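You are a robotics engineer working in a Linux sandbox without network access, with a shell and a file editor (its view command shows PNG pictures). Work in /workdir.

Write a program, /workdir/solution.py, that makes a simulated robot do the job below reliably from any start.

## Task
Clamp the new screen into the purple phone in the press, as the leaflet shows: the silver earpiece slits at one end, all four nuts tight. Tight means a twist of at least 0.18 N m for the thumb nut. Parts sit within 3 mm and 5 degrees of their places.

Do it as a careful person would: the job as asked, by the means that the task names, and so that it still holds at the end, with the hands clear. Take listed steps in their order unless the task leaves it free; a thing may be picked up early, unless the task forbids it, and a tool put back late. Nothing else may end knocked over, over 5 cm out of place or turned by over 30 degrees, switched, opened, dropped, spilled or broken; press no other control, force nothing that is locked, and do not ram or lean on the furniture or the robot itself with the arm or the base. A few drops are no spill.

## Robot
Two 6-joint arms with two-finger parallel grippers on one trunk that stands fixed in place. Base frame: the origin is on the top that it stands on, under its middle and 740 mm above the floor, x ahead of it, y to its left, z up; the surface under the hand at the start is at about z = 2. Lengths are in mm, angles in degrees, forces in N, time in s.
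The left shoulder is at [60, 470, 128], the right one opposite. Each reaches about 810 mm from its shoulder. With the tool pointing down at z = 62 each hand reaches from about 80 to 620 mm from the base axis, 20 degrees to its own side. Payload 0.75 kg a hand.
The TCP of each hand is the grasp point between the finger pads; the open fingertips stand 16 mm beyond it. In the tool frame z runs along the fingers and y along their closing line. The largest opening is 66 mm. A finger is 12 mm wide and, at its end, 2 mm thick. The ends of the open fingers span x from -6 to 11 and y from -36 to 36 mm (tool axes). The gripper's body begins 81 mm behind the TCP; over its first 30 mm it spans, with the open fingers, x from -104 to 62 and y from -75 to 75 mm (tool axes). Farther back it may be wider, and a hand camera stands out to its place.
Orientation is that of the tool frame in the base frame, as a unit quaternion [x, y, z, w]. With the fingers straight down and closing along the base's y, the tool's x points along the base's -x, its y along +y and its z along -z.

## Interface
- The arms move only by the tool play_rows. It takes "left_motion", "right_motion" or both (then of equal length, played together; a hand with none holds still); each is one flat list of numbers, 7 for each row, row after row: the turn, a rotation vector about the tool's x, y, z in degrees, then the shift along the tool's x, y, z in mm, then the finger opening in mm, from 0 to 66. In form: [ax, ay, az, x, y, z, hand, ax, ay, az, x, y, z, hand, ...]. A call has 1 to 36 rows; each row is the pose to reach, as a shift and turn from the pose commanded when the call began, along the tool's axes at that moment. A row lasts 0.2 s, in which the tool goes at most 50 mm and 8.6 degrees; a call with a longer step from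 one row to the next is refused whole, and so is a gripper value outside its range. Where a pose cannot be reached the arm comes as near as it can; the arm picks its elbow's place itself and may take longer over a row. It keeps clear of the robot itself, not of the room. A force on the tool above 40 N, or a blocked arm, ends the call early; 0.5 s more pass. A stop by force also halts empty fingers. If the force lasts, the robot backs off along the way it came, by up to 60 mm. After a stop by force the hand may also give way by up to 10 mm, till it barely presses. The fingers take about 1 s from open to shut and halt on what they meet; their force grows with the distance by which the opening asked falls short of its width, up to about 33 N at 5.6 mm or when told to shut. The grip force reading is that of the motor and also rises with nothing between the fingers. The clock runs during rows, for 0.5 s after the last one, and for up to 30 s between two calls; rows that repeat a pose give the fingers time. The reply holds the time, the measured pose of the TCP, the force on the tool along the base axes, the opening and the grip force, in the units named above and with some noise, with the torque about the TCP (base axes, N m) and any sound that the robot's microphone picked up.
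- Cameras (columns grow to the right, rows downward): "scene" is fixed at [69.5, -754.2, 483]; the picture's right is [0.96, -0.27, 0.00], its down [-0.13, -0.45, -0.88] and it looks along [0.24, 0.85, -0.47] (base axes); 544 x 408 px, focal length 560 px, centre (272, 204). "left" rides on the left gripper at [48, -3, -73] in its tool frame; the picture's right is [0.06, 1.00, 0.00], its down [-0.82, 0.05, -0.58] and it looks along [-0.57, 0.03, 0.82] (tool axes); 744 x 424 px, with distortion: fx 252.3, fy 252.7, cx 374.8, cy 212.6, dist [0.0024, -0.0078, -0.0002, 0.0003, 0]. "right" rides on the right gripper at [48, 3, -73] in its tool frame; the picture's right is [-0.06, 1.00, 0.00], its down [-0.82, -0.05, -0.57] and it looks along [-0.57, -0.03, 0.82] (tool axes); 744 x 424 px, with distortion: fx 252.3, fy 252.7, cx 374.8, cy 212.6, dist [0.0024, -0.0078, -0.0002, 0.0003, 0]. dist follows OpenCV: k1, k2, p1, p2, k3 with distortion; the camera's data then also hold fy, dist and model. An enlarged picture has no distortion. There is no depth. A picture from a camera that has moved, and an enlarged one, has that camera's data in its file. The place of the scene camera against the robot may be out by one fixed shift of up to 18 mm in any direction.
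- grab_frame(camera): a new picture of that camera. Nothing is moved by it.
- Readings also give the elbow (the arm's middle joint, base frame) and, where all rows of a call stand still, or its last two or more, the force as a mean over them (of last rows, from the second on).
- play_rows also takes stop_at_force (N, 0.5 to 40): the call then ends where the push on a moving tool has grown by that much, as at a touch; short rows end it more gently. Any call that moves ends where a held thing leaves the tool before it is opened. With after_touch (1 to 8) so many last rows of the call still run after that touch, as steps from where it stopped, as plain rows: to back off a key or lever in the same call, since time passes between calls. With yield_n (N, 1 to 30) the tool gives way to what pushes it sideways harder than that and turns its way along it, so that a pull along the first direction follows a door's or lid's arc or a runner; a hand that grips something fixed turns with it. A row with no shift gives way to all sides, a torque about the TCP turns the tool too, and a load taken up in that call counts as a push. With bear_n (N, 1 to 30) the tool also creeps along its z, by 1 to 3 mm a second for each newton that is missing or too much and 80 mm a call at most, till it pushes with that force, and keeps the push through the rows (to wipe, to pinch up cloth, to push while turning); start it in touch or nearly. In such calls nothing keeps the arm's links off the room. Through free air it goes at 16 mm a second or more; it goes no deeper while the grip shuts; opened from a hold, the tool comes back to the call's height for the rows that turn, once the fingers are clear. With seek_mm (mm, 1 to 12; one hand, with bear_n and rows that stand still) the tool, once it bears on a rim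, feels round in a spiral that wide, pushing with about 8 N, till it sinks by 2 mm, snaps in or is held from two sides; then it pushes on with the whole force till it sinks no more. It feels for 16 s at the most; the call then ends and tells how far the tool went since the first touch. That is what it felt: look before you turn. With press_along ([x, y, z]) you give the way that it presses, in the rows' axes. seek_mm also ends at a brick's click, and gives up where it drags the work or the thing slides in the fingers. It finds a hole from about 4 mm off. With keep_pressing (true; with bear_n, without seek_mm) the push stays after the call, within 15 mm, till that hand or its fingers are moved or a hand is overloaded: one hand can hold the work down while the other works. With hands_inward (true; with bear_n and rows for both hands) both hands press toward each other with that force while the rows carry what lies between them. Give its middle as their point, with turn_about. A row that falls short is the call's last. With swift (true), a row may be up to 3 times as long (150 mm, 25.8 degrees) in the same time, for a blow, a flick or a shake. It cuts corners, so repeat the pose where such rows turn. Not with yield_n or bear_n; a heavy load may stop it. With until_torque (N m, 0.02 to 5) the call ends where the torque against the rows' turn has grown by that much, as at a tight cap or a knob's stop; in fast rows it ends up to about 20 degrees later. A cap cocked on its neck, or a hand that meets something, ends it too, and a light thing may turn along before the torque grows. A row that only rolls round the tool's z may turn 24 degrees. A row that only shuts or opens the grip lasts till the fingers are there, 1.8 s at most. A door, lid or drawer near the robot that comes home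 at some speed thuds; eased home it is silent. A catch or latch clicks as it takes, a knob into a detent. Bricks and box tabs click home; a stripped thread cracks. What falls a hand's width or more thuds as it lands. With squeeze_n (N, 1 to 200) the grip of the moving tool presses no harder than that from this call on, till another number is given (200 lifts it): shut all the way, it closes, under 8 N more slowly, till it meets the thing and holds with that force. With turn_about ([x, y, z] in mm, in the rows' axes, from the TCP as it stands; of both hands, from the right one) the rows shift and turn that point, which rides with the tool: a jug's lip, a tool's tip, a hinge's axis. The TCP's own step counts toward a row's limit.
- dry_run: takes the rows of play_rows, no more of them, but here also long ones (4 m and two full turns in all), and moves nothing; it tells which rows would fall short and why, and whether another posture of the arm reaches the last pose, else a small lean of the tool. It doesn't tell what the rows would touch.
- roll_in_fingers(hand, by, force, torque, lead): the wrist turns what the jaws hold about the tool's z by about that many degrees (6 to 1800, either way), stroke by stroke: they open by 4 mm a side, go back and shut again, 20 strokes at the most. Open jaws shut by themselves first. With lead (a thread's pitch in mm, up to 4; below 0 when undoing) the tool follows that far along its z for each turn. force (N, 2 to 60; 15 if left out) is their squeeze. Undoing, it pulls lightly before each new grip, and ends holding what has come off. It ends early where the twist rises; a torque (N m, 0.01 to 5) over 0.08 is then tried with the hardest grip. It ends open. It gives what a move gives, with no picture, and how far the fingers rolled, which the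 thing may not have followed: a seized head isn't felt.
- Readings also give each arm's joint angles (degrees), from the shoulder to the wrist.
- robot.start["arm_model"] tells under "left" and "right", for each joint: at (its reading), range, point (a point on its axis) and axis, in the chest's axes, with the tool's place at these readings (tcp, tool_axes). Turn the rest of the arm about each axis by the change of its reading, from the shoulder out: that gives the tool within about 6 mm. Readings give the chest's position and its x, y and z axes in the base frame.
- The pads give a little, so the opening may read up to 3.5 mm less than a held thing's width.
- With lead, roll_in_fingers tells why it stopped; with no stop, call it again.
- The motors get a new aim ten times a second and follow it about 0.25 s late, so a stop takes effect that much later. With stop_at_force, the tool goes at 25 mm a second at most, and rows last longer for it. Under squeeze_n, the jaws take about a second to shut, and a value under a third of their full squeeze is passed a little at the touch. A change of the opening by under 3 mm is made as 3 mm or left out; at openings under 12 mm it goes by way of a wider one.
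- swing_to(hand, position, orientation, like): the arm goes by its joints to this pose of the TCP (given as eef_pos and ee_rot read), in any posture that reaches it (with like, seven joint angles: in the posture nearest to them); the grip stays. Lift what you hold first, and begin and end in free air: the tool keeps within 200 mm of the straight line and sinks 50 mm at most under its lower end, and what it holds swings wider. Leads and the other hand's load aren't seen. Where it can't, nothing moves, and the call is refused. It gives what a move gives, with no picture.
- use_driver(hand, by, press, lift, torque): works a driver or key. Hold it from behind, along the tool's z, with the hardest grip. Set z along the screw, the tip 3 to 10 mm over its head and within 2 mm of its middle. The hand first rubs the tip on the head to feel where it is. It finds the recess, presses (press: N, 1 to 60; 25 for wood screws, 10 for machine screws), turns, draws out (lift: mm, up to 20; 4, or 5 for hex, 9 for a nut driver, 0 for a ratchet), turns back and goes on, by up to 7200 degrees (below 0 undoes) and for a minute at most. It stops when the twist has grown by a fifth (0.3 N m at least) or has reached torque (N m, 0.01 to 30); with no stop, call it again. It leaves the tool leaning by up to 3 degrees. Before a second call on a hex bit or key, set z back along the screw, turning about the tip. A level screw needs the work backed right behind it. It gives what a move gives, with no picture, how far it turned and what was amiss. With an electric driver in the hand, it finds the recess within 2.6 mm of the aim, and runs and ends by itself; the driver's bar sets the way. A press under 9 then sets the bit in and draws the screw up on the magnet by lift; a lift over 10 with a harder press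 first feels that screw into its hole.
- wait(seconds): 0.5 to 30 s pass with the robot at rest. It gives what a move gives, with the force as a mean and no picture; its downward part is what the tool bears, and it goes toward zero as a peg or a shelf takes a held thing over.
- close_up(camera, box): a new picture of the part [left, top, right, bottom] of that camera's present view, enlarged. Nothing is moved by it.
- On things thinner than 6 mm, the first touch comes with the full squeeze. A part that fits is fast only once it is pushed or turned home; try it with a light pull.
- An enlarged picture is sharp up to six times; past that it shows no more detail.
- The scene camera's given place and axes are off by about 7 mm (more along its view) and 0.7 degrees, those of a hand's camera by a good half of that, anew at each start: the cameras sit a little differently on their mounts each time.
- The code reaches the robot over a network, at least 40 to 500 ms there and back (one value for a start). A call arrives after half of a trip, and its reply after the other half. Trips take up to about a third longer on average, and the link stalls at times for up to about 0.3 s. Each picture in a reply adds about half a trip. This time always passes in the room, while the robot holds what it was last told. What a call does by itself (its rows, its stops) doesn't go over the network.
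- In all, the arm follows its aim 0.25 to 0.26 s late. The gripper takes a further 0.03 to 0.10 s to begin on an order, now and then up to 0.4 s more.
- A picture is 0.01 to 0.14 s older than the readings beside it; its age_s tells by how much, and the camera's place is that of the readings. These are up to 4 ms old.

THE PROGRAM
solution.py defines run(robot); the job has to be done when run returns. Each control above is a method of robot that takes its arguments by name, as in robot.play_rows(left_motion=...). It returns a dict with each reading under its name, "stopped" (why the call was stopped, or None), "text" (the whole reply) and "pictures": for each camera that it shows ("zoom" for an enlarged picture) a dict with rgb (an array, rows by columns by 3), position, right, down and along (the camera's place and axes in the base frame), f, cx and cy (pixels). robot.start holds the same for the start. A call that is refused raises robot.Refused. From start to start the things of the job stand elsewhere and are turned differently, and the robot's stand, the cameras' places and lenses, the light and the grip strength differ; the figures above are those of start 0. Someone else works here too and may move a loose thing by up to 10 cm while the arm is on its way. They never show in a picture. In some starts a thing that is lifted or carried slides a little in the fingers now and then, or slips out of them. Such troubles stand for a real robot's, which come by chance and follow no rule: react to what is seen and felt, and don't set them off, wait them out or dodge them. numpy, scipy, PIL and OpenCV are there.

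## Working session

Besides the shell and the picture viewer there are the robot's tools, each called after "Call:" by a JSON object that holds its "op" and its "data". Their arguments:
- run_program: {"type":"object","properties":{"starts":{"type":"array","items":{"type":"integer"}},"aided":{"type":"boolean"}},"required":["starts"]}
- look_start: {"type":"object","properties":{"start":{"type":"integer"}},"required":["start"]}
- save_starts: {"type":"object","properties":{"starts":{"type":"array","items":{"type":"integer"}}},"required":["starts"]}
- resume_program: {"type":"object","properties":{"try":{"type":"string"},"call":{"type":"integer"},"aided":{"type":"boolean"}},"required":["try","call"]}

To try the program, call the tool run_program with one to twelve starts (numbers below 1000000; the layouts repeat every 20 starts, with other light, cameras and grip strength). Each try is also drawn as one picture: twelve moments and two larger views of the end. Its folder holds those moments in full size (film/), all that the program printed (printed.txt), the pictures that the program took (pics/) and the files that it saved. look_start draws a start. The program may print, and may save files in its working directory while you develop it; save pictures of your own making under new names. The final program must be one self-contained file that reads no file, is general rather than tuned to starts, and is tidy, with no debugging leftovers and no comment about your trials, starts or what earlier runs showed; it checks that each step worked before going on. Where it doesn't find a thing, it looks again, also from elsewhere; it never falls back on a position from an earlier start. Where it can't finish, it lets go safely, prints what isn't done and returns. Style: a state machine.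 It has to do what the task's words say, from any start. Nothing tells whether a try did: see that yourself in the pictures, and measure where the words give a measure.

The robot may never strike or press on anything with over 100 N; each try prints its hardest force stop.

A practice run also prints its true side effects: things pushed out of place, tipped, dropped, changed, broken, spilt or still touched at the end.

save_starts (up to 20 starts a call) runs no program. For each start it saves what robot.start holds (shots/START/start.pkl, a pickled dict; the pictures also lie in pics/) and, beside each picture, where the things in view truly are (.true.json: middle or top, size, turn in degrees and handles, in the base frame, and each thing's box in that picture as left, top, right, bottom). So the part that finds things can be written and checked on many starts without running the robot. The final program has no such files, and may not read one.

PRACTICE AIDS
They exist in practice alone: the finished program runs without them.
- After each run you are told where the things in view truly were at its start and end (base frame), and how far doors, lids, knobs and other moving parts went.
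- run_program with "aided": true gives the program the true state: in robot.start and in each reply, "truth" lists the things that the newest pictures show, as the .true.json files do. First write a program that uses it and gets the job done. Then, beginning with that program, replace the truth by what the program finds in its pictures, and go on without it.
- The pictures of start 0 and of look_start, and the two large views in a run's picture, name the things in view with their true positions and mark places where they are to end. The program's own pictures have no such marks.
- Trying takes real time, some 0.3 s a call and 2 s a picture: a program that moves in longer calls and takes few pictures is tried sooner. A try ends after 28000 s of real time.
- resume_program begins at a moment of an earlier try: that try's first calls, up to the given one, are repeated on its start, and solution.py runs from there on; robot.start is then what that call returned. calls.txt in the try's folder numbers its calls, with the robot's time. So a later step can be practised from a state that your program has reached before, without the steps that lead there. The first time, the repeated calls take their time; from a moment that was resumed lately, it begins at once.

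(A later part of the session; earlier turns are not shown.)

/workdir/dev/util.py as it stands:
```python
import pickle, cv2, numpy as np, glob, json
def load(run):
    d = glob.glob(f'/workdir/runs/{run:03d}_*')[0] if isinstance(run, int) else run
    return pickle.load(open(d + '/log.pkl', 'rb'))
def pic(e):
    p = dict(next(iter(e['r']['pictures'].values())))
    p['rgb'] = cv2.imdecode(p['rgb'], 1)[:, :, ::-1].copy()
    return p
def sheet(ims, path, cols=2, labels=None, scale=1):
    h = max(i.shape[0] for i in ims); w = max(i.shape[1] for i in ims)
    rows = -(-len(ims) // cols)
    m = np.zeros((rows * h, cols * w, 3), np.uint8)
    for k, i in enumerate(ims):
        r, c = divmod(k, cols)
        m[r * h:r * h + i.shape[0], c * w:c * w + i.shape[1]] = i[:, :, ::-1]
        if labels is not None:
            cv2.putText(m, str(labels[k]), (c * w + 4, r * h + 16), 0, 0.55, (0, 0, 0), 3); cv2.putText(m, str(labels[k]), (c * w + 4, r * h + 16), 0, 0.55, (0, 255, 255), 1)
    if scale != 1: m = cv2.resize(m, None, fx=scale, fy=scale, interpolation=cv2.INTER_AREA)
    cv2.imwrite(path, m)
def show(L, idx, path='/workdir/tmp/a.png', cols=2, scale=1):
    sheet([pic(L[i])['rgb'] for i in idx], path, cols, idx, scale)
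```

```bash
cd /workdir && cat src/f_bench.py src/g_plan.py
```

```text
# ---------------------------------------------------------------------------------------------
# The bench: what stands where, and which poses of the hands are free
# ---------------------------------------------------------------------------------------------

# The work station, from the table top under the middle of the press.
MAT_LOW, MAT_HIGH, MAT_COLOUR = np.array([-89, -310]), np.array([221, 310]), np.array([160, 150, 127])
LEAFLET = np.array([(238, -212, 0), (238, 222, 0), (391, 222, 275), (391, -212, 275)], float)
BOTTLES = (((63, -392), 24, 100), ((7, -452), 20, 70), ((-27, -395), 20, 50))
SIDE_WALL, RISER_TOP = 590.0, 9.0

TRAVEL_HEIGHT = 115.0


def column(centre, radii, heights, lean=0.0):
    """Points on a round column, which may lean toward x by so many mm for each mm of its height."""
    rings = [np.c_[polygon(np.interp(z, heights, radii), 32, centre), np.full(32, z)] + (lean * z, 0, 0)
             for z in np.arange(heights[0], heights[-1] + 1, 10)]
    return np.concatenate(rings)


def hand_boxes(gap):
    """Boxes (low, high) round one half of a hand, in x, distance from the middle and height over the tips."""
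    levels = (0, 5, 10, 16, 24, 34, 46, 70, 97)
    boxes = [((min(-6, -1 - 0.364 * top), gap / 2 - 3, bottom),
              (max(11, 9.2 + 0.183 * top), gap / 2 + 2.5 + 0.474 * top * (1.35 if top > 50 else 1), top))
             for bottom, top in zip(levels, levels[1:])]
    boxes += [((20, 0, 65), (78, 35, 135)), ((-108, 0, 97), (62, 75, 140)), ((-60, 0, 140), (60, 60, 250))]
    return np.array(boxes, float).transpose(1, 0, 2)


def clearance(hand, gap, points):
    """How near the hand comes to the points that are higher than its fingertips."""
    points = points[(points[:, 2] > hand[2, 3] + 1) & (np.abs(points[:, :2] - hand[:2, 3]) < 190).all(1)]
    local = apply(inverse(hand), points) * (1, 1, -1)
    local[:, 1] = np.abs(local[:, 1])
    low, high = hand_boxes(gap)
    outside = np.maximum(low - local[:, None], local[:, None] - high).clip(0)
    return np.sqrt((outside ** 2).sum(2).min(initial=1e4))


class Bench:
    """The press, the parts found so far and the furniture round them."""

    def __init__(self, arms, press):
        self.arms, self.press, self.parts, self.risers = arms, press, [], []

    @property
    def origin(self):
        return self.press[:3, 3] * (1, 1, 0)

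    def loose(self, kind):
        return [part for part in self.parts if part.kind is kind and part.place is None]

    def open_places(self, kind):
        taken = [part.place for part in self.parts if part.kind is kind]
        return [place for place in range(len(kind.places)) if place not in taken]

    def place_for(self, kind, place):
        """Where a part belongs in the press's frame; the screen follows the phone as that lies."""
        if kind is SCREEN:
            phone = next(part for part in self.parts if part.kind is PHONE)
            return phone.frame @ inverse(PHONE.places[0]) @ kind.places[place]
        return kind.places[place]

    def missing(self, kind):
        return len(self.open_places(kind)) - len(self.loose(kind))

    # Room for the hands

    def obstacles(self, without=None):
        across, up = np.meshgrid(np.linspace(0, 1, 44), np.linspace(0, 1, 30))
        leaflet = LEAFLET[0] + np.outer(across, LEAFLET[1] - LEAFLET[0]) + np.outer(up, LEAFLET[3] - LEAFLET[0])
        points = [leaflet + self.origin, apply(self.press, PRESS.points)]
        points += [column((0, 0), (48, 48), (0, 50)), column((28, 0), (38, 28, 28), (60, 120, 400), lean=-0.5)]
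        points += [column(centre, (radius, radius), (0, top)) + self.origin for centre, radius, top in BOTTLES]
        points += [column(arm.shoulder[:2], (110, 110, 78, 78), (0, 15, 80, 200)) for arm in self.arms]
        points += [apply(part.frame_in(self.press), part.kind.shape.points) for part in self.parts if part is not without]
        return np.concatenate(points + self.risers)

    def allows(self, arm, hand):
        """Whether the arm reaches the pose with its elbow clear of the side wall."""
        q = arm.joints_for(hand)
        corner = arm.shoulder + rz(q[0]) @ ry(q[1]) @ (0, 0, UPPER_ARM[2])
        return arm.reaches(hand) and corner[1] + 55 < self.origin[1] + SIDE_WALL

    def nearest_allowed(self, arm, hand):
        """The pose itself, or else the nearest one on the line to the shoulder that is allowed."""
        outward = unit((hand[:3, 3] - arm.shoulder) * (1, 1, 0))
        for shift in (0, -4, -8, -15, 15, -25, 30, -40, 60, -60, 90, -90, 120, -130):
            if self.allows(arm, flat(*(shift * outward)) @ hand):
                return flat(*(shift * outward)) @ hand
        raise Setback(f'the {arm.name} arm has no way over a place')

    def travel(self, arm, hand):
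        """Takes the hand up, over everything on the bench, and down to a pose."""
        obstacles = self.obstacles()
        for height in (TRAVEL_HEIGHT, 160, 220, 290):
            ends = [self.nearest_allowed(arm, raised(end, max(height - end[2, 3], 0))) for end in (arm.hand, hand)]
            first, last = (arm.joints_for(end) for end in ends)
            way = np.linspace(first, last, 3 + int(np.abs(last - first).max() / 6))
            if all(clearance(arm.hand_at(q), WIDEST, obstacles) > 10 for q in way[1:-1]):
                break
        arm.follow(arm.straight(arm.hand, ends[0], 25) + list(way[1:]) + arm.straight(ends[1], hand, 25))

    def resting_pose(self, arm):
        return hand_down(arm.shoulder + (300, 0, 110), 0)

    def park(self, arm):
        if np.linalg.norm(gap_between(arm.hand, self.resting_pose(arm))[3:]) > 50:
            self.travel(arm, self.resting_pose(arm))

    def take_over(self, arm):
        """Gets the other arm out of this one's way."""
        for other in self.arms:
            if other is not arm:
                self.park(other)

    # Looking

    def solids(self, press, without=None, margin=0.0):
        """What hides other things: the parts, with the press where it is seen."""
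        return [solid for part in self.parts if part is not without
                for solid in part.kind.shape.solids_at(part.frame_in(press), margin)]

    def balance(self, arm, shots):
        """Sets a camera's colours so that the mat looks as it should."""
        spots = np.array([(x, y, 2) for x in range(MAT_LOW[0] + 9, MAT_HIGH[0], 12)
                          for y in range(MAT_LOW[1] + 9, MAT_HIGH[1], 12) if abs(x) > 80 or abs(y) > 115]) + self.origin
        colours = np.concatenate([shot.colours(shot.pixels(spots))[shot.shows(spots)] for shot in shots])
        arm.gain = arm.gain * MAT_COLOUR / np.median(colours, 0)

    def spots(self, shot, sign):
        """The middles of the patches in a shot that have a part's colour and size."""
        test, height, least, most = sign
        grain, half, middle = 1.5, 280, self.origin + (66, 0, height)
        view, known = shot.from_above(middle, half, grain)
        y, x = (np.indices(known.shape) - half) * grain + middle[1::-1, None, None]
        known &= np.hypot(x - shot.eye[0], y - shot.eye[1]) < 1.3 * shot.eye[2]
        known &= (np.abs(x - middle[0]) < 270) & (y > middle[1] - 385) & (np.hypot(x, y) > 70)
        for arm in self.arms:
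            known &= np.hypot(x - arm.shoulder[0], y - arm.shoulder[1]) > 112
        known = known.astype(np.uint8)
        for cover in [LEAFLET + self.origin] + [apply(self.press, PRESS.points[PRESS.group != 'bolt'])] * (test is dark):
            cells = (shot.on_level(shot.pixels(cover), height)[:, :2] - middle[:2]) / grain + half
            cv2.fillConvexPoly(known, cv2.convexHull(cells.clip(-2e4, 2e4).astype(np.int32)), 0)
        brush = cv2.getStructuringElement(cv2.MORPH_ELLIPSE, (1 + 2 * int(0.2 * np.sqrt(least) / grain),) * 2)
        patches = cv2.morphologyEx(test(view) & known, cv2.MORPH_OPEN, brush)
        _, _, sizes, centres = cv2.connectedComponentsWithStats(patches)
        return [middle + (*(centre - half) * grain, 0) for size, centre in zip(sizes[1:, 4], centres[1:])
                if least < size * grain ** 2 < most]

    def survey(self, arm):
        """Adds the parts that the hand's camera sees from where it is."""
        overview = arm.shoot()
        for kinds in ((BASE_PAD,), (TOP_PAD,), (PHONE,), (SCREEN,), (PLATE,), (STOP, NUT), (SPACER,)):
            if any(self.missing(kind) > 0 for kind in kinds):
                for spot in self.spots(overview, kinds[0].sign):
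                    if not any(part.covers(spot, self.press, 4) for part in self.parts):
                        self.identify(arm, kinds, spot)

    def identify(self, arm, kinds, spot):
        """Looks closely at a spot, and adds the part that lies there if it is of one of the kinds."""
        size = kinds[0].shape.radius
        radius = 8 + 0.3 * size
        shot = arm.shoot(spot + (size + radius) * np.array(list(itertools.product((-1, 1), (-1, 1), (0,)))))
        shot.solids = PRESS.solids_at(self.press)
        found = []
        for kind in kinds:
            fit = locate(shot, kind, flat(*(spot - kind.shape.middle)[:2], 3), radius, 180)
            whole = shot.shows(apply(fit.frame, kind.shape.points)).mean() > 0.75
            if whole and fit.quality > 0.62 and tilt_of(fit.frame) < 15 and -6 < fit.frame[2, 3] < 16:
                found.append((fit.quality, kind, fit.frame))
        if found:
            _, kind, frame = max(found, key=lambda entry: entry[0])
            self.parts.append(Part(kind, frame))
            if kind in (BASE_PAD, SCREEN):
                riser = [(x, y, 0) for x in range(-60, 61, 6) for y in range(-24, 25, 6)]
                self.risers.append(apply(flat(*frame[:2, 3], RISER_TOP, yaw_of(frame)), riser))

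    def look_over(self, spot, turn=0):
        """Surveys the bench round a spot with the nearer arm, looking outward but for the given turn."""
        arm = min(self.arms, key=lambda arm: np.linalg.norm(arm.shoulder[:2] - spot[:2]))
        away = spot[:2] - arm.shoulder[:2]
        yaw = np.degrees(np.arctan2(away[1], away[0])) + turn
        hand = hand_down((*spot[:2], 230), yaw) @ flat(x=40)
        self.take_over(arm)
        arm.opening = 14
        self.travel(arm, self.nearest_allowed(arm, hand))
        self.survey(arm)
# ---------------------------------------------------------------------------------------------
# Choosing the next move
# ---------------------------------------------------------------------------------------------

FINGER_ROOM = 12.0


class Carry:
    """One trip of a part: with which arm and grip, and to which place of the press or spot of the table.

    grip is the hand's pose in the part's frame; goal is the part's pose in the press's frame.
    """

    def __init__(self, cost, arm=None, part=None, grip=None, goal=None, place=None):
        self.cost, self.arm, self.part, self.grip, self.goal, self.place = cost, arm, part, grip, goal, place
        self.tries = 0


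class Planner:
    """Finds the easiest trip for one part, by way of a free spot where one grip will not do."""

    def __init__(self, bench, part):
        self.bench, self.part, self.kind = bench, part, part.kind
        self.obstacles, self.strains = bench.obstacles(without=part), {}

    def strain(self, arm, hand, rise):
        """How awkward it is to take the pose from so much higher; infinite where it cannot be done."""
        key = (arm.name, rise, *np.round(hand[:3], 2).flat)
        if key not in self.strains:
            self.strains[key] = np.inf
            if self.bench.allows(arm, raised(hand, rise)) and self.bench.allows(arm, hand):
                room = clearance(hand, min(self.kind.width + FINGER_ROOM, WIDEST), self.obstacles)
                q = arm.joints_for(raised(hand, rise))
                if room > 0.5:
                    self.strains[key] = (1.5 * max(5 - room, 0) + 0.3 * max(38 - q[2], 0) + 0.3 * max(q[2] - 140, 0)
                                         + 0.4 * max(abs(q[5]) - 150, 0) + 0.005 * abs(q[5]))
        return self.strains[key]

    def carry(self, start, goals):
        """The easiest trip from a pose to one of the goals, each given as (place or None, pose in the press)."""
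        best, press = Carry(np.inf), self.bench.press
        for arm, (grip, lean) in itertools.product(self.bench.arms, self.kind.grips):
            taking = 0.2 * lean + self.strain(arm, start @ grip, 15)
            for (place, goal), turn in itertools.product(goals, range(0, 360, self.kind.period)):
                if taking >= best.cost:
                    break
                if place is None or not (self.kind is NUT and lean):
                    hand = press @ goal @ flat(yaw=turn) @ grip
                    looking_away = (hand[:2, 0] @ (press[:2, 3] - hand[:2, 3])) / 50 * (place is not None)
                    cost = taking + self.strain(arm, hand, self.kind.entry + 8) + 2 + looking_away
                    if cost < best.cost:
                        best = Carry(cost, arm, self.part, grip, goal @ flat(yaw=turn), place)
        return best

    def free_spots(self):
        """Level spots with room round them, those nearest to both arms first."""
        size, origin = self.kind.shape.radius, self.bench.origin
        low = self.obstacles[self.obstacles[:, 2] < 80, :2]
        spots = []
        for spot in itertools.product(range(-180, 200, 20), range(-280, 281, 20)):
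            inside = min(*(spot - MAT_LOW), *(MAT_HIGH - spot))
            on_press = (np.abs(spot) < (75, 110)).all()
            on_part = any(part.covers(origin + (*spot, 0), self.bench.press, 0) for part in self.bench.parts)
            room = np.linalg.norm(low - origin[:2] - spot, axis=1).min()
            if abs(inside) > size + 3 and room > size + 14 and not on_press and not on_part and origin[0] + spot[0] > 70:
                spots.append(origin + (*spot, 2.0 * (inside > 0)))
        return sorted(spots, key=lambda spot: max(np.linalg.norm(spot - arm.shoulder) for arm in self.bench.arms))

    def direct(self):
        return self.carry(levelled(self.part.frame), self.places())

    def places(self):
        return [(place, self.bench.place_for(self.kind, place)) for place in self.bench.open_places(self.kind)]

    def by_way_of_table(self):
        best, tried = Carry(np.inf), 0
        for spot, yaw in itertools.product(self.free_spots(), range(0, self.kind.period, 30)):
            frame = self.kind.turned(flat(*(spot - self.kind.shape.middle * (1, 1, 0))), yaw)
            first = self.carry(levelled(self.part.frame), [(None, inverse(self.bench.press) @ frame)])
            if first.cost < best.cost:
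                first.cost += self.carry(frame, self.places()).cost
                best = min(best, first, key=lambda carry: carry.cost)
            tried += np.isfinite(best.cost)
            if tried > 60:
                break
        return best


def next_carry(bench, kind):
    """The easiest trip that brings some part of a kind nearer to its place, or None."""
    planners = [Planner(bench, part) for part in bench.loose(kind)]
    best = min((planner.direct() for planner in planners), key=lambda carry: carry.cost)
    for planner in planners:
        if best.cost > 16:
            detour = planner.by_way_of_table()
            detour.cost += 4
            best = min(best, detour, key=lambda carry: carry.cost)
    return best if np.isfinite(best.cost) else None
```

```bash
cd /workdir && cat src/h_job.py; cat dev/wrap.py build.py
```

```text
# ---------------------------------------------------------------------------------------------
# The job
# ---------------------------------------------------------------------------------------------

MOST_SETBACKS = 30

# Views of the press for an arm's calibration: bearing from the shoulder's side, distance, height.
PRESS_VIEWS = ((0, 150, 260), (0, 215, 140), (55, 150, 150), (125, 70, 150), (0, 60, 125), (-55, 140, 150), (-125, 70, 190))
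SURVEY_SPOTS = ((-20, 240), (150, 240), (160, 60), (160, -90), (150, -230), (-20, -230), (-90, 0))


class Job:
    """The state machine. Each state is a method that returns the next one, or None at the end."""

    def __init__(self, robot):
        self.robot = robot
        self.arms = [Arm(robot, 'left'), Arm(robot, 'right')]
        self.bench = Bench(self.arms, flat(250, 60, PRESS_TOP))
        self.sightings, self.carry, self.holding = [], None, False
        self.calibrated, self.setbacks, self.searches = False, 0, 0

    def run(self, state=None):
        state = state or self.prepare
        while state:
            try:
                state = state()
            except (Setback, self.robot.Refused) as trouble:
                print(f'Setback in {state.__name__}: {trouble}')
                self.setbacks += 1
                state = self.recover if self.setbacks < MOST_SETBACKS else None

    # Getting to know the bench

    def prepare(self):
        for arm in self.arms:
            rest = arm.joints_for(self.bench.resting_pose(arm))
            arm.follow(np.linspace(arm.q, rest, 12)[1:])
        for arm in self.arms:
            for opening in (40, 60, 24, 50):
                arm.set_fingers(opening)
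                if arm.find_fingers():
                    break
            else:
                raise Setback(f'the {arm.name} camera does not show the fingers')
        return self.measure_arms

    def measure_arms(self):
        for arm in self.arms:
            self.bench.take_over(arm)
            arm.opening, overviews = WIDEST, []
            for bearing, distance, height in PRESS_VIEWS:
                found = sum(sighting[0] is arm for sighting in self.sightings)
                self.view_press(arm, bearing, distance, height if found else 260)
                self.sight_press(arm, 3 * found + 1 if self.sightings else 0)
                if height > 180:
                    overviews.append(arm.shoot())
            if sum(sighting[0] is arm for sighting in self.sightings) < 5:
                raise Setback(f'the {arm.name} camera has not seen the press often enough')
            self.bench.balance(arm, overviews)
        self.calibrated = True
        return self.survey

    def view_press(self, arm, bearing, distance, height):
        """Goes to a view of the press, less far round it where the arm is too short."""
        centre = self.bench.origin
        lean = np.clip(np.degrees(np.arctan2(distance + 40, height + 70)) - 20, -15, 25)
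        for share in (1, 0.85, 0.7, 0.55):
            toward = np.degrees(np.arctan2(*(centre - arm.shoulder)[1::-1])) + share * bearing * arm.side
            hand = hand_down(centre + rz(toward) @ (-distance, 0, height), toward, lean)
            if arm.reaches(hand):
                break
        self.bench.travel(arm, self.bench.nearest_allowed(arm, hand))

    def sight_press(self, arm, sureness):
        """Looks for the press, the more widely the less sure its place is, and improves the calibration."""
        radius, turn, rise = (160, 12, 24) if sureness == 0 else (60, 12, 24) if sureness == 1 else (30, 4, 12)
        press = self.bench.press
        shot = arm.shoot(apply(press, list(itertools.product((-70 - radius, 70 + radius), (-100 - radius, 100 + radius), (0,)))))
        guesses = [press @ flat(z=z, yaw=yaw) for z in range(-rise, rise + 1, 12) for yaw in range(-turn, turn + 1, 4)]
        for _, guess in match(shot, PRESS, guesses, radius, 3)[:10]:
            fit = Fit([shot], PRESS, guess, (4, 4, 4, 20, 20, 20), reaches=(10, 6, 4, 2))
            if fit.quality > 0.75 and fit.count > 70 and fit.share('line') > 0.5:
                doubt = np.linalg.inv(fit.information + 1e-6 * np.eye(6)) + np.diag([0.04] * 3 + [0.2] * 3) ** 2
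                weights = np.linalg.cholesky(np.linalg.inv(doubt)).T
                self.sightings.append((arm, arm.q, inverse(shot.camera) @ fit.frame, weights))
                self.bench.press = calibrate(self.arms, self.sightings, press)
                return

    def survey(self):
        for spot in SURVEY_SPOTS:
            if any(self.bench.missing(kind) > 0 for kind in LEAFLET_ORDER):
                self.bench.look_over(self.bench.origin + (*spot, 0), (0, 70, -70)[self.searches % 3])
        self.searches += 1
        return self.choose

    # One trip of a part

    def choose(self):
        kind = next((kind for kind in LEAFLET_ORDER if self.bench.open_places(kind)), None)
        if kind is None:
            return self.finish
        if not self.bench.loose(kind):
            if self.searches > 6:
                print(f'Not done: no {kind.name} was found.')
                return self.finish
            return self.survey
        self.carry = next_carry(self.bench, kind)
        if self.carry is None:
            print(f'Not done: no way to bring the {kind.name} to its place.')
            return self.finish
        return self.approach

    def approach(self):
        arm, part, kind = self.carry.arm, self.carry.part, self.carry.part.kind
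        self.bench.take_over(arm)
        arm.opening = min(kind.width + FINGER_ROOM, WIDEST)
        over_top = kind.height - kind.tips
        self.bench.travel(arm, self.bench.nearest_allowed(arm, raised(self.taking_pose(), over_top + 35)))
        if not self.see_part(14, 12):
            return self.choose
        arm.move(raised(self.taking_pose(), over_top + 9))
        if not self.see_part(4, 3):
            return self.choose
        arm.hover(raised(self.taking_pose(), over_top + 2), 1.0, tries=4)
        return self.grasp

    def see_part(self, radius, turn):
        """Finds the part anew where it lay. If it has gone, it is forgotten and the bench is looked over."""
        arm, part, kind = self.carry.arm, self.carry.part, self.carry.part.kind
        shot = arm.shoot(kind.box(part.frame, radius + 4))
        shot.solids = PRESS.solids_at(self.bench.press) + self.bench.solids(self.bench.press, without=part)
        fit = locate(shot, kind, part.frame, radius, turn)
        if fit.quality < 0.55:
            self.bench.parts.remove(part)
            self.bench.look_over(part.frame[:3, 3])
            return False
        part.frame = fit.frame
        return True

    def taking_pose(self):
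        return levelled(self.carry.part.frame) @ self.carry.grip

    def grasp(self):
        arm, kind = self.carry.arm, self.carry.part.kind
        if arm.sink(self.taking_pose()) > 2.5:
            raise Setback(f'the fingers did not get down beside the {kind.name}')
        arm.set_fingers(0, squeeze_n=kind.squeeze)
        if not kind.width - 5 < arm.width < kind.width + 2.5:
            raise Setback(f'the fingers did not close on the {kind.name}')
        self.holding = True
        arm.move(self.bench.nearest_allowed(arm, raised(arm.hand, 20)), pace=6)
        return self.bring

    def bring(self):
        arm, kind = self.carry.arm, self.carry.part.kind
        hand = self.bench.press @ self.carry.goal @ self.carry.grip
        self.bench.travel(arm, self.bench.nearest_allowed(arm, raised(hand, kind.entry + 14)))
        return self.align

    def see_grip(self, shot):
        """Finds anew how the part lies in the fingers. Returns the part's pose."""
        kind, hand = self.carry.part.kind, shot.camera @ inverse(self.carry.arm.lens)
        fit = locate(shot, kind, hand @ inverse(self.carry.grip), 5, 0, (2, 2, 2, 2, 2, 2))
        if fit.quality < 0.5:
            raise Setback(f'the {kind.name} is not seen in the fingers')
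        self.carry.grip = inverse(fit.frame) @ hand
        return fit.frame

    def see_press(self, shot, hiding=()):
        """The press's pose as a shot shows it."""
        shot.solids = self.bench.solids(self.bench.press, without=self.carry.part, margin=1) + list(hiding)
        fit = Fit([shot], PRESS, self.bench.press, (0.4, 0.4, 0.4, 2, 2, 2))
        if fit.quality < 0.5:
            raise Setback('the press is not seen where it stood')
        return fit.frame

    def take_sights(self):
        """Works out from the held part and the press, as seen from here, where the hand has to go."""
        arm, kind = self.carry.arm, self.carry.part.kind
        near = arm.shoot(kind.box(arm.hand @ inverse(self.carry.grip), 6), gap=kind.width)
        wide = arm.shoot(gap=kind.width)
        press = self.see_press(wide, kind.shape.solids_at(self.see_grip(near), 1.5))
        self.target = press @ self.carry.goal @ self.carry.grip

    def align(self):
        arm, kind = self.carry.arm, self.carry.part.kind
        for within in (1.0, 0.5):
            self.take_sights()
            arm.hover(raised(self.target, kind.entry + 2.5), within)
        return self.insert

    def insert(self):
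        arm, kind = self.carry.arm, self.carry.part.kind
        for push in (1.5, kind.push):
            if arm.sink(raised(self.target, -push), pace=2) - push < 1.3:
                return self.release
        raise Setback(f'the {kind.name} does not go in')

    def release(self):
        arm, part, kind = self.carry.arm, self.carry.part, self.carry.part.kind
        arm.set_fingers(kind.width + 8)
        self.holding = False
        part.frame = arm.hand @ inverse(self.carry.grip)
        arm.move(self.bench.nearest_allowed(arm, raised(arm.hand, kind.height + 15)), pace=8)
        return self.inspect

    def inspect(self):
        arm, part, kind = self.carry.arm, self.carry.part, self.carry.part.kind
        near, wide = arm.shoot(kind.box(part.frame, 10)), arm.shoot()
        near.solids = PRESS.solids_at(self.bench.press) + self.bench.solids(self.bench.press, without=part)
        part.frame = locate(near, kind, part.frame, 6, 6).frame
        if self.carry.place is not None:
            press = self.see_press(wide, kind.shape.solids_at(part.frame, 1))
            seen, part.place = inverse(press) @ part.frame, self.carry.place
            part.frame = flat(*seen[:2, 3], self.carry.goal[2, 3], yaw_of(seen))
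            print(kind.name, 'is in', gap_between(seen, self.carry.goal).round(2))
        return self.choose

    def recover(self):
        """Lifts the hand clear after a setback. A part that it still holds is brought anew."""
        if self.carry is None:
            return self.survey if self.calibrated else self.prepare
        arm, kind = self.carry.arm, self.carry.part.kind
        self.carry.tries += 1
        if self.carry.tries > 4:
            return None
        self.holding = self.holding and arm.width > kind.width - 5
        if not self.holding:
            arm.set_fingers(kind.width + FINGER_ROOM)
        arm.move(self.bench.nearest_allowed(arm, raised(arm.hand, kind.entry + 14)), pace=6)
        return self.align if self.holding else self.choose

    def finish(self):
        for arm in self.arms:
            self.bench.park(arm)


def run(robot):
    Job(robot).run()

# ======================================================================= DEV WRAPPER
import pickle, io, time, base64, zlib, traceback, sys
np.set_printoptions(precision=2, suppress=True, linewidth=220)
class Dev:
    calls = 0; log = []; lines = []; shots = []; robot = None; t = 0; cps = {}; truth = {}; job = None
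def note(*a): Dev.lines.append(f'[{Dev.calls} {Dev.t:.0f}] ' + ' '.join(str(x) for x in a))
_print = print
def print(*a): note('PRINT', *a); _print(f'[{Dev.calls}]', *a)
class Proxy:
    def __init__(s, robot): s._r = robot; s.start = robot.start; s.Refused = robot.Refused
    def __getattr__(s, name):
        f = getattr(s._r, name)
        def g(**kw):
            try: r = f(**kw)
            except s.Refused as e: note('REFUSED', name, e); raise
            Dev.calls += 1; Dev.t = r.get('t', Dev.t) or Dev.t
            odd = {k: v for k, v in r.items() if not k.startswith(('left_', 'right_', 'chest', 'text', 'pictures', 'truth')) and k not in ('t', 'taken') and v is not None and 'joints allow' not in k and 'cx and cy' not in k}
            if odd: note('ODD', name, odd)
            Dev.log.append((Dev.calls, name, kw, {k: v for k, v in r.items() if k not in ('pictures',)}))
            return r
        return g
def shape_name(shape): return next((k.name for k in LEAFLET_ORDER if k.shape is shape), 'press' if shape is PRESS else 'other')
class Pk(pickle.Pickler):
    def persistent_id(s, o):
        if isinstance(o, Proxy): return 'robot'
        if isinstance(o, Kind): return 'kind:' + o.name
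        if isinstance(o, type) and o.__module__ == Job.__module__: return 'class:' + o.__name__
class Up(pickle.Unpickler):
    def persistent_load(s, p):
        return Dev.robot if p == 'robot' else globals()[p[6:]] if p.startswith('class:') else next(k for k in LEAFLET_ORDER if k.name == p[5:])
def freeze(o):
    b = io.BytesIO(); Pk(b).dump(o); return b.getvalue()
def patch(cls, name, after=None, before=None):
    f = getattr(cls, name)
    def g(self, *a, **k):
        st = before(self, *a, **k) if before else None
        r = f(self, *a, **k)
        if after: after(self, r, st, *a, **k)
        return r
    g.__name__ = name; setattr(cls, name, g)
def _shot(arm, shot, st, *a, **k):
    shot.rec = dict(call=Dev.calls, arm=arm.name, gain=arm.gain.copy(), camera=shot.camera, hand=arm.hand, q=arm.q, mask=cv2.imencode('.png', shot.masked)[1], fits=[]); Dev.shots.append(shot.rec)
def _fit(fit, r, st, shots, shape, guess, spread, *a, **k):
    for s in shots:
        if hasattr(s, 'rec'): s.rec['camera'] = s.camera; s.rec['solids'] = s.solids; s.rec['fits'].append((shape_name(shape), fit.frame, fit.quality, fit.count, guess, spread))
    if shape is PRESS: note('  press', f'q{fit.quality:.2f} n{fit.count}', gap_between(fit.frame, Dev.job.bench.press), 'sd', fit.spread)
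_locate = locate
def locate(shot, kind, guess, *a, **k):
    fit = _locate(shot, kind, guess, *a, **k); note('  locate', kind.name, f'q{fit.quality:.2f} n{fit.count}', fit.frame[:3, 3], 'gap', gap_between(fit.frame, guess), f'tilt {tilt_of(fit.frame):.1f}'); return fit
def _follow(arm, r, q0, path, *a, **k):
    last = Dev.log[-1][3]
    note('  move', arm.name[0], len(path), 'to', arm.hand[:3, 3].round(1), 'dq', (path[-1] - q0).round(1), 'miss', gap_between(arm.hand, arm.hand_at(path[-1])), 'F', last[arm.name + '_force'], 'w', arm.width)
    Dev.log[-1][3]['follow'] = dict(arm=arm.name, q0=q0, path=np.array(path), q=arm.q, bias=arm.bias.copy(), a=a, k=k)
patch(Arm, 'shoot', _shot); patch(Fit, '__init__', _fit); patch(Arm, 'follow', _follow, lambda arm, *a, **k: arm.q.copy())
def _hover(arm, r, c0, hand, *a, **k):
    note('  hover', Dev.calls - c0, 'miss', gap_between(arm.hand, hand), 'trim', arm.trim + arm.bias, 'F', Dev.log[-1][3][arm.name + '_force'])
    Dev.log[-1][3]['hover'] = dict(arm=arm.name, hand=hand, aim=arm.aim, q=arm.q, ways=np.sign(arm.joints_for(hand) - arm.joints_for(raised(hand, 6)) + 0.03 * SIDEWAYS)[[5, 1, 2, 3, 4, 5]])
patch(Arm, 'hover', _hover, lambda arm, *a, **k: Dev.calls)
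patch(Arm, 'sink', lambda arm, r, st, hand, *a, **k: note('  sink z', round(hand[2, 3], 1), 'miss', gap_between(arm.hand, hand), 'F', Dev.log[-1][3][arm.name + '_force'], 'w', arm.width))
patch(Arm, 'wiggle', lambda arm, r, st, *a, **k: note('  wiggle', a, 'moved', gap_between(arm.hand, st), 'F', Dev.log[-1][3][arm.name + '_force']), lambda arm, *a, **k: arm.hand)
patch(Arm, 'roll', lambda arm, r, st, *a, **k: note('  roll', np.round(a), k, 'q5', st[5].round(), arm.q[5].round(1), 'lag', None if arm.aim is None else (arm.aim - arm.q)[5].round(2), 'at', arm.hand[:3, 3].round(1), 'T', Dev.log[-1][3][arm.name + '_wrist_torque'], 'F', Dev.log[-1][3][arm.name + '_force'], 'w', arm.width, r or ''), lambda arm, *a, **k: arm.q)
patch(Arm, 'set_fingers', lambda arm, r, st, *a, **k: note('  fingers', a, k, 'w', arm.width, 'grip', Dev.log[-1][3][arm.name + '_grasp_force']))
def _state(name):
    def before(job):
        c = job.carry
        note('STATE', name, *((c.part.kind.name, c.arm.name, 'place', c.place, f'cost {c.cost:.1f}', 'lean', round(180 - tilt_of(c.grip)), 'hand yaw', round(yaw_of(job.bench.press @ c.goal @ c.grip @ pose(ry(180), (0, 0, 0))))) if name == 'approach' else ()))
        Dev.cps[(Dev.calls, name)] = freeze(job)
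        if STOP_AT and STOP_AT(job, name): raise KeyboardInterrupt
    patch(Job, name, None, before)
STOP_AT = None; RESUME = []; EXPERIMENT = None
#SETTINGS
import inspect as _i
for _n in 'prepare measure_arms survey choose approach grasp bring align insert release inspect recover finish start_nut run_down tighten put_down review'.split():
    if hasattr(Job, _n): _state(_n)
def run(robot):
    Dev.robot = Proxy(robot); t0 = time.time()
    try:
        if RESUME:
            st = robot.start; here = np.r_[st['left_eef_pos'], st['right_eef_pos'], st['t']] if 'left_eef_pos' in st else None
            Dev.calls, name, blob, _ = min(RESUME, key=lambda e: 0 if here is None else np.abs(here - e[3]).sum()); Dev.job = job = Up(io.BytesIO(zlib.decompress(base64.b64decode(blob)))).load()
            EXPERIMENT(job) if EXPERIMENT else job.run(getattr(job, name))
        else:
            Dev.job = job = Job(Dev.robot); job.run()
    except KeyboardInterrupt: pass
    except Exception: print(traceback.format_exc())
    finally:
        Dev.cps[(Dev.calls, 'end')] = freeze(Dev.job)
        _print('calls', Dev.calls, 'sim', round(Dev.t), 'real', round(time.time() - t0), 'cpu', round(time.process_time()))
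        open('notes.txt', 'w').write('\n'.join(Dev.lines) + '\n')
        pickle.dump(dict(log=Dev.log, shots=Dev.shots, cps=Dev.cps), open('dev.pkl', 'wb'))
"""build.py [final] | [resume RUN CALL STATE] [set 'python code'] [exp file]"""
import sys, glob, pickle, base64, zlib
src = '\n\n'.join(open(f).read().rstrip('\n') + '\n' for f in sorted(glob.glob('/workdir/src/*.py')))
a = sys.argv[1:]
if a[:1] != ['final']:
    settings = ''
    while a:
        if a[0] == 'resume':
            d = glob.glob(f'/workdir/runs/{a[1]}*')[0]; cps = pickle.load(open(d + '/dev.pkl', 'rb'))['cps']
            key = next(k for k in cps if k[0] == int(a[2]) and (k[1] == a[3] or not any(j == (int(a[2]), a[3]) for j in cps)))
            log = pickle.load(open(d + '/dev.pkl', 'rb'))['log']; last = [r for c, n, kw, r in log if c <= key[0] and 'left_eef_pos' in r][-1]
            settings += f'RESUME.append(({key[0]}, {a[3]!r}, {base64.b64encode(zlib.compress(cps[key]))!r}, {last["left_eef_pos"] + last["right_eef_pos"] + [last["t"]]!r}))\n'; print(d, key); a = a[4:]
        elif a[0] == 'set': settings += a[1] + '\n'; a = a[2:]
        elif a[0] == 'exp': settings += open(a[1]).read() + '\n'; a = a[2:]
    src += open('/workdir/dev/wrap.py').read().replace('#SETTINGS', settings)
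compile(src, 'solution.py', 'exec'); open('/workdir/solution.py', 'w').write(src); print(len(src.splitlines()), 'lines')
```

```bash
cd /workdir && ls exp runs && for f in $(ls -t exp/*.py | head -4); do echo "== $f"; cat $f; done
```

```text
exp:
noise.py
nut.py
probe.py
push.py
servo.py

runs:
002_start1
003_start0
004_start0
005_start0
006_start0
007_start0
007_start1
007_start12
007_start3
007_start6
007_start7
008_start0
008_start13
008_start3
009_start0
010_start0
011_start0
012_start0
013_start0
014_start0
015_start0
015_start13
015_start3
016_start0
017_start13
018_start0
018_start13
018_start16
018_start3
018_start4
018_start9
019_start9
020_start16
021_start16
022_start9
023_start9
024_start9
025_start15
== exp/probe.py
def run2(robot):
    arms = [Arm(robot, 'left'), Arm(robot, 'right')]; out = []
    for arm, centre, way, name in ((arms[0], np.zeros(2), np.array([1., 0]), 'pole'), (arms[0], np.array([60., 470]), unit(np.array([56., -118])), 'base')):
        arm.take_aim(); cur = flat(*arm.shoulder) @ tool_at(arm.aim)
        for z, lean in ((3, 0), (56, 0), (3, 20), (3, -20), (3, -30), (150, 0)):
            for yaw in range(-180, 180, 15):
                if lean and yaw % 45: continue
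                if z > 3 and yaw % 30: continue
                ds = np.arange(230, 54, -5.0); rows = []
                look = np.degrees(np.arctan2(way[1], way[0])) + yaw
                for d in ds:
                    T = hand_down((*(centre + d * way), z), look, lean) @ flat(z=-TIP_BEYOND); s = inverse(cur) @ T
                    rows += [*vector_of(s[:3, :3]), *s[:3, 3], 40]
                try: r = robot.dry_run(**{arm.name + '_motion': rows})
                except robot.Refused as e: r = dict(text='REFUSED ' + str(e))
                out.append((name, z, lean, yaw, r['text']))
    pickle.dump(out, open('probe.pkl', 'wb'))
    for o in out[:3]: _print(o)
== exp/nut.py
def EXPERIMENT(job):
    arm, kind = job.carry.arm, job.carry.part.kind
    def allow(): return next(r for c, n, k, r in Dev.log[::-1] if 't' in r)[arm.name + " joints allow a turn about the tool's z of"]
    seat = job.bench.press @ job.carry.goal
    def look():
        shot = arm.shoot(kind.box(raised(seat, 3), 8)); fit = locate(shot, kind, raised(seat, 3), 3, 15, (2, 2, 6, 2, 2, 4))
        note('NUT', gap_between(fit.frame, seat)); return fit.frame
    def regrip(squeeze):
        arm.set_fingers(36)
        arm.roll(max(allow()[1] + 15, -320))
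        nut = look()
        yaw = yaw_of(arm.hand @ pose(ry(180), (0, 0, 0)))
        arm.move(hand_down(nut[:3, 3] + 3.5 * UP, yaw), pace=2)
        arm.set_fingers(0, squeeze_n=squeeze)
        return nut[2, 3] - seat[2, 3]
    def torque():
        r = arm.read(job.robot.wait(seconds=1)); note('WAIT', r[arm.name + '_wrist_torque'], r[arm.name + '_force'], 'q5', arm.q[5].round(2), 'lag', None if arm.aim is None else (arm.aim - arm.q)[5].round(2)); return r[arm.name + '_wrist_torque'][2]
    for d in (-4, -6):
        arm.sink(raised(job.target, kind.entry + d), pace=2)
    arm.roll(max(allow()[1] + 15, -320))
    arm.roll(min(allow()[0] - 15, 320), until_torque=0.15)
    for k in range(9):
        h = regrip(20)
        if h < 0.7: break
        if arm.roll(min(allow()[0] - 15, 320, 360 * (h - 0.3)), until_torque=0.1): break
    for k in range(3):
        regrip(200); torque()
        for j in range(20):
            arm.roll(15, pace=5)
            if torque() > 0.45: break
        else: continue
        break
    arm.rest(); torque()
    regrip(200); torque()
    for j in range(5):
        arm.roll(1.5, pace=5)
        if torque() > 0.45: break
    arm.rest(); arm.set_fingers(36); look()
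== exp/push.py
def EXPERIMENT(job):
    arm, kind = job.carry.arm, job.carry.part.kind
    t = raised(job.target, kind.entry - 5)
    lag = arm.sink(t, pace=2)
    for r in (1.5, 2.5, 4):
        if arm.hand[2, 3] - t[2, 3] > 1.5: arm.wiggle(r, 1.3 * r)
    arm.sink(raised(job.target, -1.5))
== exp/noise.py
def EXPERIMENT(job):
    arm = job.arms[0]; rec = []; R = Dev.robot; rng = np.random.default_rng(0)
    def read(self, reply):
        angles = np.array(reply[self.name + '_joint angles'])[[0, 1, 3, 4, 5, 6]]; angles[[0, 3, 5]] *= -self.side
        self.q = joints_at(pose(tool_at(angles)[:3, :3], reply[self.name + '_eef_pos'] - self.shoulder)); self.width = reply[self.name + '_grip_width']; return reply
    Arm.read = read; arm.bias[:] = 0; arm.friction = np.array([0.27, 0.6, 0.45, 0.2, 0.15, 0.25])
    arm.move(raised(arm.hand, 30)); H0 = arm.hand; arm.bias[:] = 0
    for kick in (0, 1.5, 5):
        for n in range(9):
            H = nudged(H0, rng.normal(size=6) * (0.3, 0.3, 1, 3, 3, 3))
            arm.move(nudged(raised(H, 14), rng.normal(size=6) * (0.3, 0.3, 0.5, 1, 1, 1)), free=False); e0 = gap_between(arm.hand, raised(H, 14))
            q = arm.joints_for(raised(H, 6)); ways = np.sign(arm.joints_for(raised(H, 5)) - q); ways[[0, 3, 5]] = 1
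            aim = arm.resting_aim(q) + ways * arm.friction; A = tool_at(aim)
            back = np.zeros(6); back[[0, 3]] = -1.0; back[5] = -kick - 1.0
            top = joints_at(raised(A, 8))
            arm.play([top + back] * 2 + [top] + [joints_at(raised(A, z)) for z in (5, 2, 0)]); e1 = gap_between(arm.hand, raised(H, 6)); d1 = arm.q - q
            out = [e0, e1]
            for z in (3, 0):
                e = out[-1]; tan = rz(arm.q[0])[:, 1]; fix = -0.7 * e[3:]; fix -= tan * (fix @ tan)
                A = flat(*(fix + (0, 0, -3))) @ A
                if z == 3: A = flat(*(-tan * np.radians(0.27) * 434)) @ A
                mid = (arm.aim + joints_at(A)) / 2
                arm.play([joints_at(pose(A[:3, :3], tool_at(mid)[:3, 3])), joints_at(A)]); out.append(gap_between(arm.hand, raised(H, z)))
            M = rz(arm.q[0]).T; rec.append((kick, [np.r_[M @ e[:3], M @ e[3:]] for e in out], d1))
    pickle.dump(rec, open('rec.pkl', 'wb'))
```

```bash
cd /workdir && cat dev/data.py dev/lib.py dev/v.py dev/t_text.py dev/t_plan.py; nproc; free -g
```

```text
from lib import *
import io
def loadrun(run):
    run=glob.glob(f'/workdir/runs/{run}*')[0]; D=pickle.load(open(run+'/dev.pkl','rb')); D['dir']=run
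    D['files']=sorted(glob.glob(f"{run}/pics/*.png"),key=lambda f:int(os.path.basename(f).split('_')[0]))[-len(D['shots']):]
    st=sorted(D['cps'],key=lambda k:k[0])
    for r,f in zip(D['shots'],D['files']):
        r['file']=f; r['state']=[k for k in st if k[0]<r['call']][-1] if any(k[0]<r['call'] for k in st) else (0,'none')
    return D
def getshot(rec):
    f=rec['file']; p=json.load(open(f.rsplit('.',1)[0]+'.json')); p['rgb']=cv2.imread(f)[:,:,::-1].copy()
    s=Shot(p,rec['gain'],rec['camera']); s.masked=cv2.imdecode(rec['mask'],0); s.solids=rec.get('solids',[]); return s
KINDS={k.name:k for k in LEAFLET_ORDER}
class Up(pickle.Unpickler):
    def persistent_load(s,p): return None if p=='robot' else globals()[p[6:]] if p.startswith('class:') else KINDS[p[5:]]
def job_at(D,key): return Up(io.BytesIO(D['cps'][key])).load()
def best(rec,name):
    f=[f for f in rec['fits'] if f[0]==name]
    return max(f,key=lambda f:f[2]*f[3]) if f else None
import sys, glob, pickle, json, os
for f in sorted(glob.glob('/workdir/src/[a-z]_*.py')): exec(compile(open(f).read(), f, 'exec'))
from util import load, pic, sheet, show
np.set_printoptions(precision=2, suppress=True, linewidth=200)
def cam_read(p): return pose(Rotation.from_matrix(np.c_[p['right'], p['down'], p['along']]).as_matrix(), p['position'])
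def drawn(shot, items, scale=1):
    im = np.clip(shot.image, 0, 255).astype(np.uint8).copy()
    im[shot.masked > 0] = (im[shot.masked > 0] * 0.7 + np.array([0, 0, 60])).astype(np.uint8)
    if scale != 1: im = cv2.resize(im, None, fx=scale, fy=scale, interpolation=cv2.INTER_CUBIC)
    for shape, frame in items:
        t = Trace(shot, shape, frame).search(2)
        for u, ok, d in zip(t.pixels, t.found, t.offset):
            u = (u + 0.5) * scale - 0.5
            cv2.circle(im, tuple(int(a) for a in np.round(u * 16)), 20, (0, 255, 0) if ok and abs(d) < 1 else (255, 0, 255) if ok else (0, 120, 255), -1, cv2.LINE_AA, 4)
    return im
from scipy.optimize import least_squares
def bundle(groups, build, par, free, reaches=(8, 4, 2, 2), spread=(1e3,) * 6, verbose=True):
    """groups: list of [frame, shots, extra]; build(par, extra) -> Shape with a constant number of points"""
    par = dict(par); prior = np.diag(1 / np.array(spread, float) ** 2); g0 = [g[0].copy() for g in groups]
    for reach in reaches:
        data = []; cache = {}
        for g in groups:
            ts = []
            for s in g[1]:
                key = getattr(s, 'g', g[2])
                if key not in cache:
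                    sh = build(par, key); dP = []
                    for k in free:
                        p2 = dict(par); p2[k] += 1e-5; s2 = build(p2, key)
                        if len(s2.points) != len(sh.points): p2[k] -= 2e-5; dP.append((sh.points - build(p2, key).points) / 1e-5)
                        else: dP.append((s2.points - sh.points) / 1e-5)
                    cache[key] = sh, np.array(dP).reshape(len(free), len(sh.points), 3)
                sh, dP = cache[key]
                t = Trace(s, sh, g[0]).search(reach)
                eye = apply(inverse(g[0]), s.eye); keep = sh.visible_from(eye); keep[keep] = s.shows(apply(g[0], sh.points[keep]))
                t.dP = dP[:, keep]; t.P0 = t.points.copy(); ts.append(t)
            data.append(ts)
        xp = np.zeros(len(free)); G = len(groups); n = 6 * G + len(free)
        for sweep in range(5):
            H = np.eye(n) * 1e-3; b = np.zeros(n); allr = []
            for gi, (g, ts) in enumerate(zip(groups, data)):
                idx = np.r_[6 * gi:6 * gi + 6, 6 * G:n]
                for t in ts:
                    t.points = t.P0 + np.einsum('k,knj->nj', xp, t.dP)
                    r, J = t.equations(g[0]); Jp = np.einsum('nj,knj->nk', J[:, 3:] @ g[0][:3, :3], t.dP[:, t.found]); J = np.c_[J, Jp]
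                    w = 1 / (1 + (r / max(reach / (1.5 + sweep), 0.5)) ** 2) ** 2
                    H[np.ix_(idx, idx)] += J.T @ (w[:, None] * J); b[idx] += J.T @ (w * r); allr.append(r)
                H[6 * gi:6 * gi + 6, 6 * gi:6 * gi + 6] += prior; b[6 * gi:6 * gi + 6] += prior @ gap_between(g[0], g0[gi])
            x = -np.linalg.solve(H, b); xp += x[6 * G:]
            for gi, g in enumerate(groups): g[0] = nudged(g[0], x[6 * gi:6 * gi + 6])
        for k, d in zip(free, xp): par[k] += d
        r = np.concatenate(allr)
    sd = np.sqrt(np.diag(np.linalg.inv(H)))[6 * G:] * 0.4
    if verbose: print(len(r), 'med', np.median(np.abs(r)).round(3), 'inl', (np.abs(r) < 1).mean().round(2), ' '.join(f'{k}={par[k]:.3f}({s:.2f})' for k, s in zip(free, sd)))
    return par
"""v.py RUN call call ... : sheet of the pictures with fits drawn"""
from lib import *
import io
run=glob.glob(f'/workdir/runs/{sys.argv[1]}*')[0]
D=pickle.load(open(run+'/dev.pkl','rb'))
def getshot(run,rec,D=None):
    D=D or globals()['D']
    fs=sorted(glob.glob(f"{run}/pics/*.png"),key=lambda f:int(os.path.basename(f).split('_')[0])); f=fs[[r['call'] for r in D['shots']].index(rec['call'])-len(D['shots'])]
    p=json.load(open(f.rsplit('.',1)[0]+'.json')); p['rgb']=cv2.imread(f)[:,:,::-1].copy()
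    s=Shot(p,rec['gain'],rec['camera']); s.masked=cv2.imdecode(rec['mask'],0); s.solids=rec.get('solids',[]); return s
SH={k.name:k.shape for k in LEAFLET_ORDER}; SH['press']=PRESS
if __name__=='__main__':
    ims=[];lab=[]
    raw='raw' in sys.argv
    for c in [int(a) for a in sys.argv[2:] if a.isdigit()]:
        rec=next(r for r in D['shots'] if r['call']==c); s=getshot(run,rec)
        best={}
        for n,fr,q,cnt,*_ in rec['fits']:
            if n in SH and (n not in best or q*cnt>best[n][0]): best[n]=(q*cnt,fr,q)
        ims.append(np.clip(s.image,0,255).astype(np.uint8) if raw else drawn(s,[(SH[n],b[1]) for n,b in best.items()])); lab.append(f"{c} "+' '.join(f'{n} {b[2]:.2f}' for n,b in best.items()))
    sheet(ims,'/workdir/tmp/a.png',min(2,len(ims)),lab)
import sys,glob,pickle
D=pickle.load(open(glob.glob(f'/workdir/runs/{sys.argv[1]}*')[0]+'/dev.pkl','rb'))
for c,n,k,r in D['log']:
    if str(c) in sys.argv[2:]:
        print('==',c,n,{a:(b if not isinstance(b,list) or len(b)<9 else len(b)//7) for a,b in k.items()}); print('\n'.join(l for l in r['text'].splitlines() if not l.startswith(('left','chest'))))
from lib import *
import time
def truth(s):
    th=[]
    for c in ('scene','left','right'):
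        for t in json.load(open(f'../shots/{s}/pics/000_{c}.true.json'))['things']:
            if not any(t['name']==u['name'] and t['centre']==u['centre'] for u in th): th.append(t)
    return th
K={'corner stop':STOP,'base pad':BASE_PAD,'glued phone body':PHONE,'new screen':SCREEN,'top pad':TOP_PAD,'pressure plate':PLATE,'nylon spacer':SPACER,'thumb nut':NUT}
class R: pass
def setup(s):
    rob=R(); rob.start=pickle.load(open(f'../shots/{s}/start.pkl','rb')); th=truth(s); d={t['name']:t for t in th}
    C=np.array([round((d['new screen']['centre'][0]-120)/50)*50, round((d['new screen']['centre'][1]+42)/50)*50+30])
    B=Bench([Arm(rob,'left'),Arm(rob,'right')],flat(*C,18))
    for t in th:
        k=K[t['name']]; F=flat(*t['centre'][:2],t['foot_top_z'][0],t['yaw']+(90 if k is STOP else 0))@flat(*-k.shape.middle[:2]); B.parts.append(Part(k,F))
    return B
if __name__=='__main__':
  for s in map(int,sys.argv[1:]):
    B=setup(s); out=[]; t0=time.time()
    for k in LEAFLET_ORDER:
        out.append('|')
        while B.loose(k):
            c=next_carry(B,k)
            if c is None: out.append('FAIL'+str([p.frame[:2,3].round() for p in B.loose(k)])); B.parts=[p for p in B.parts if p not in B.loose(k)]; break
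            lean=round(180-tilt_of(c.grip))
            out.append(f"{c.arm.name[0]}{c.cost:.0f}"+(f"/{lean}" if lean else '')+('' if c.place is not None else f"S({c.goal[0,3]:.0f},{c.goal[1,3]:.0f})"))
            c.part.place=c.place; c.part.frame=c.goal if c.place is not None else B.press@c.goal
    print(s,B.origin[:2],' '.join(out),round(time.time()-t0),flush=True)
2
               total        used        free      shared  buff/cache   available
Mem:               3           0           3           0           0           3
Swap:              0           0           0
```

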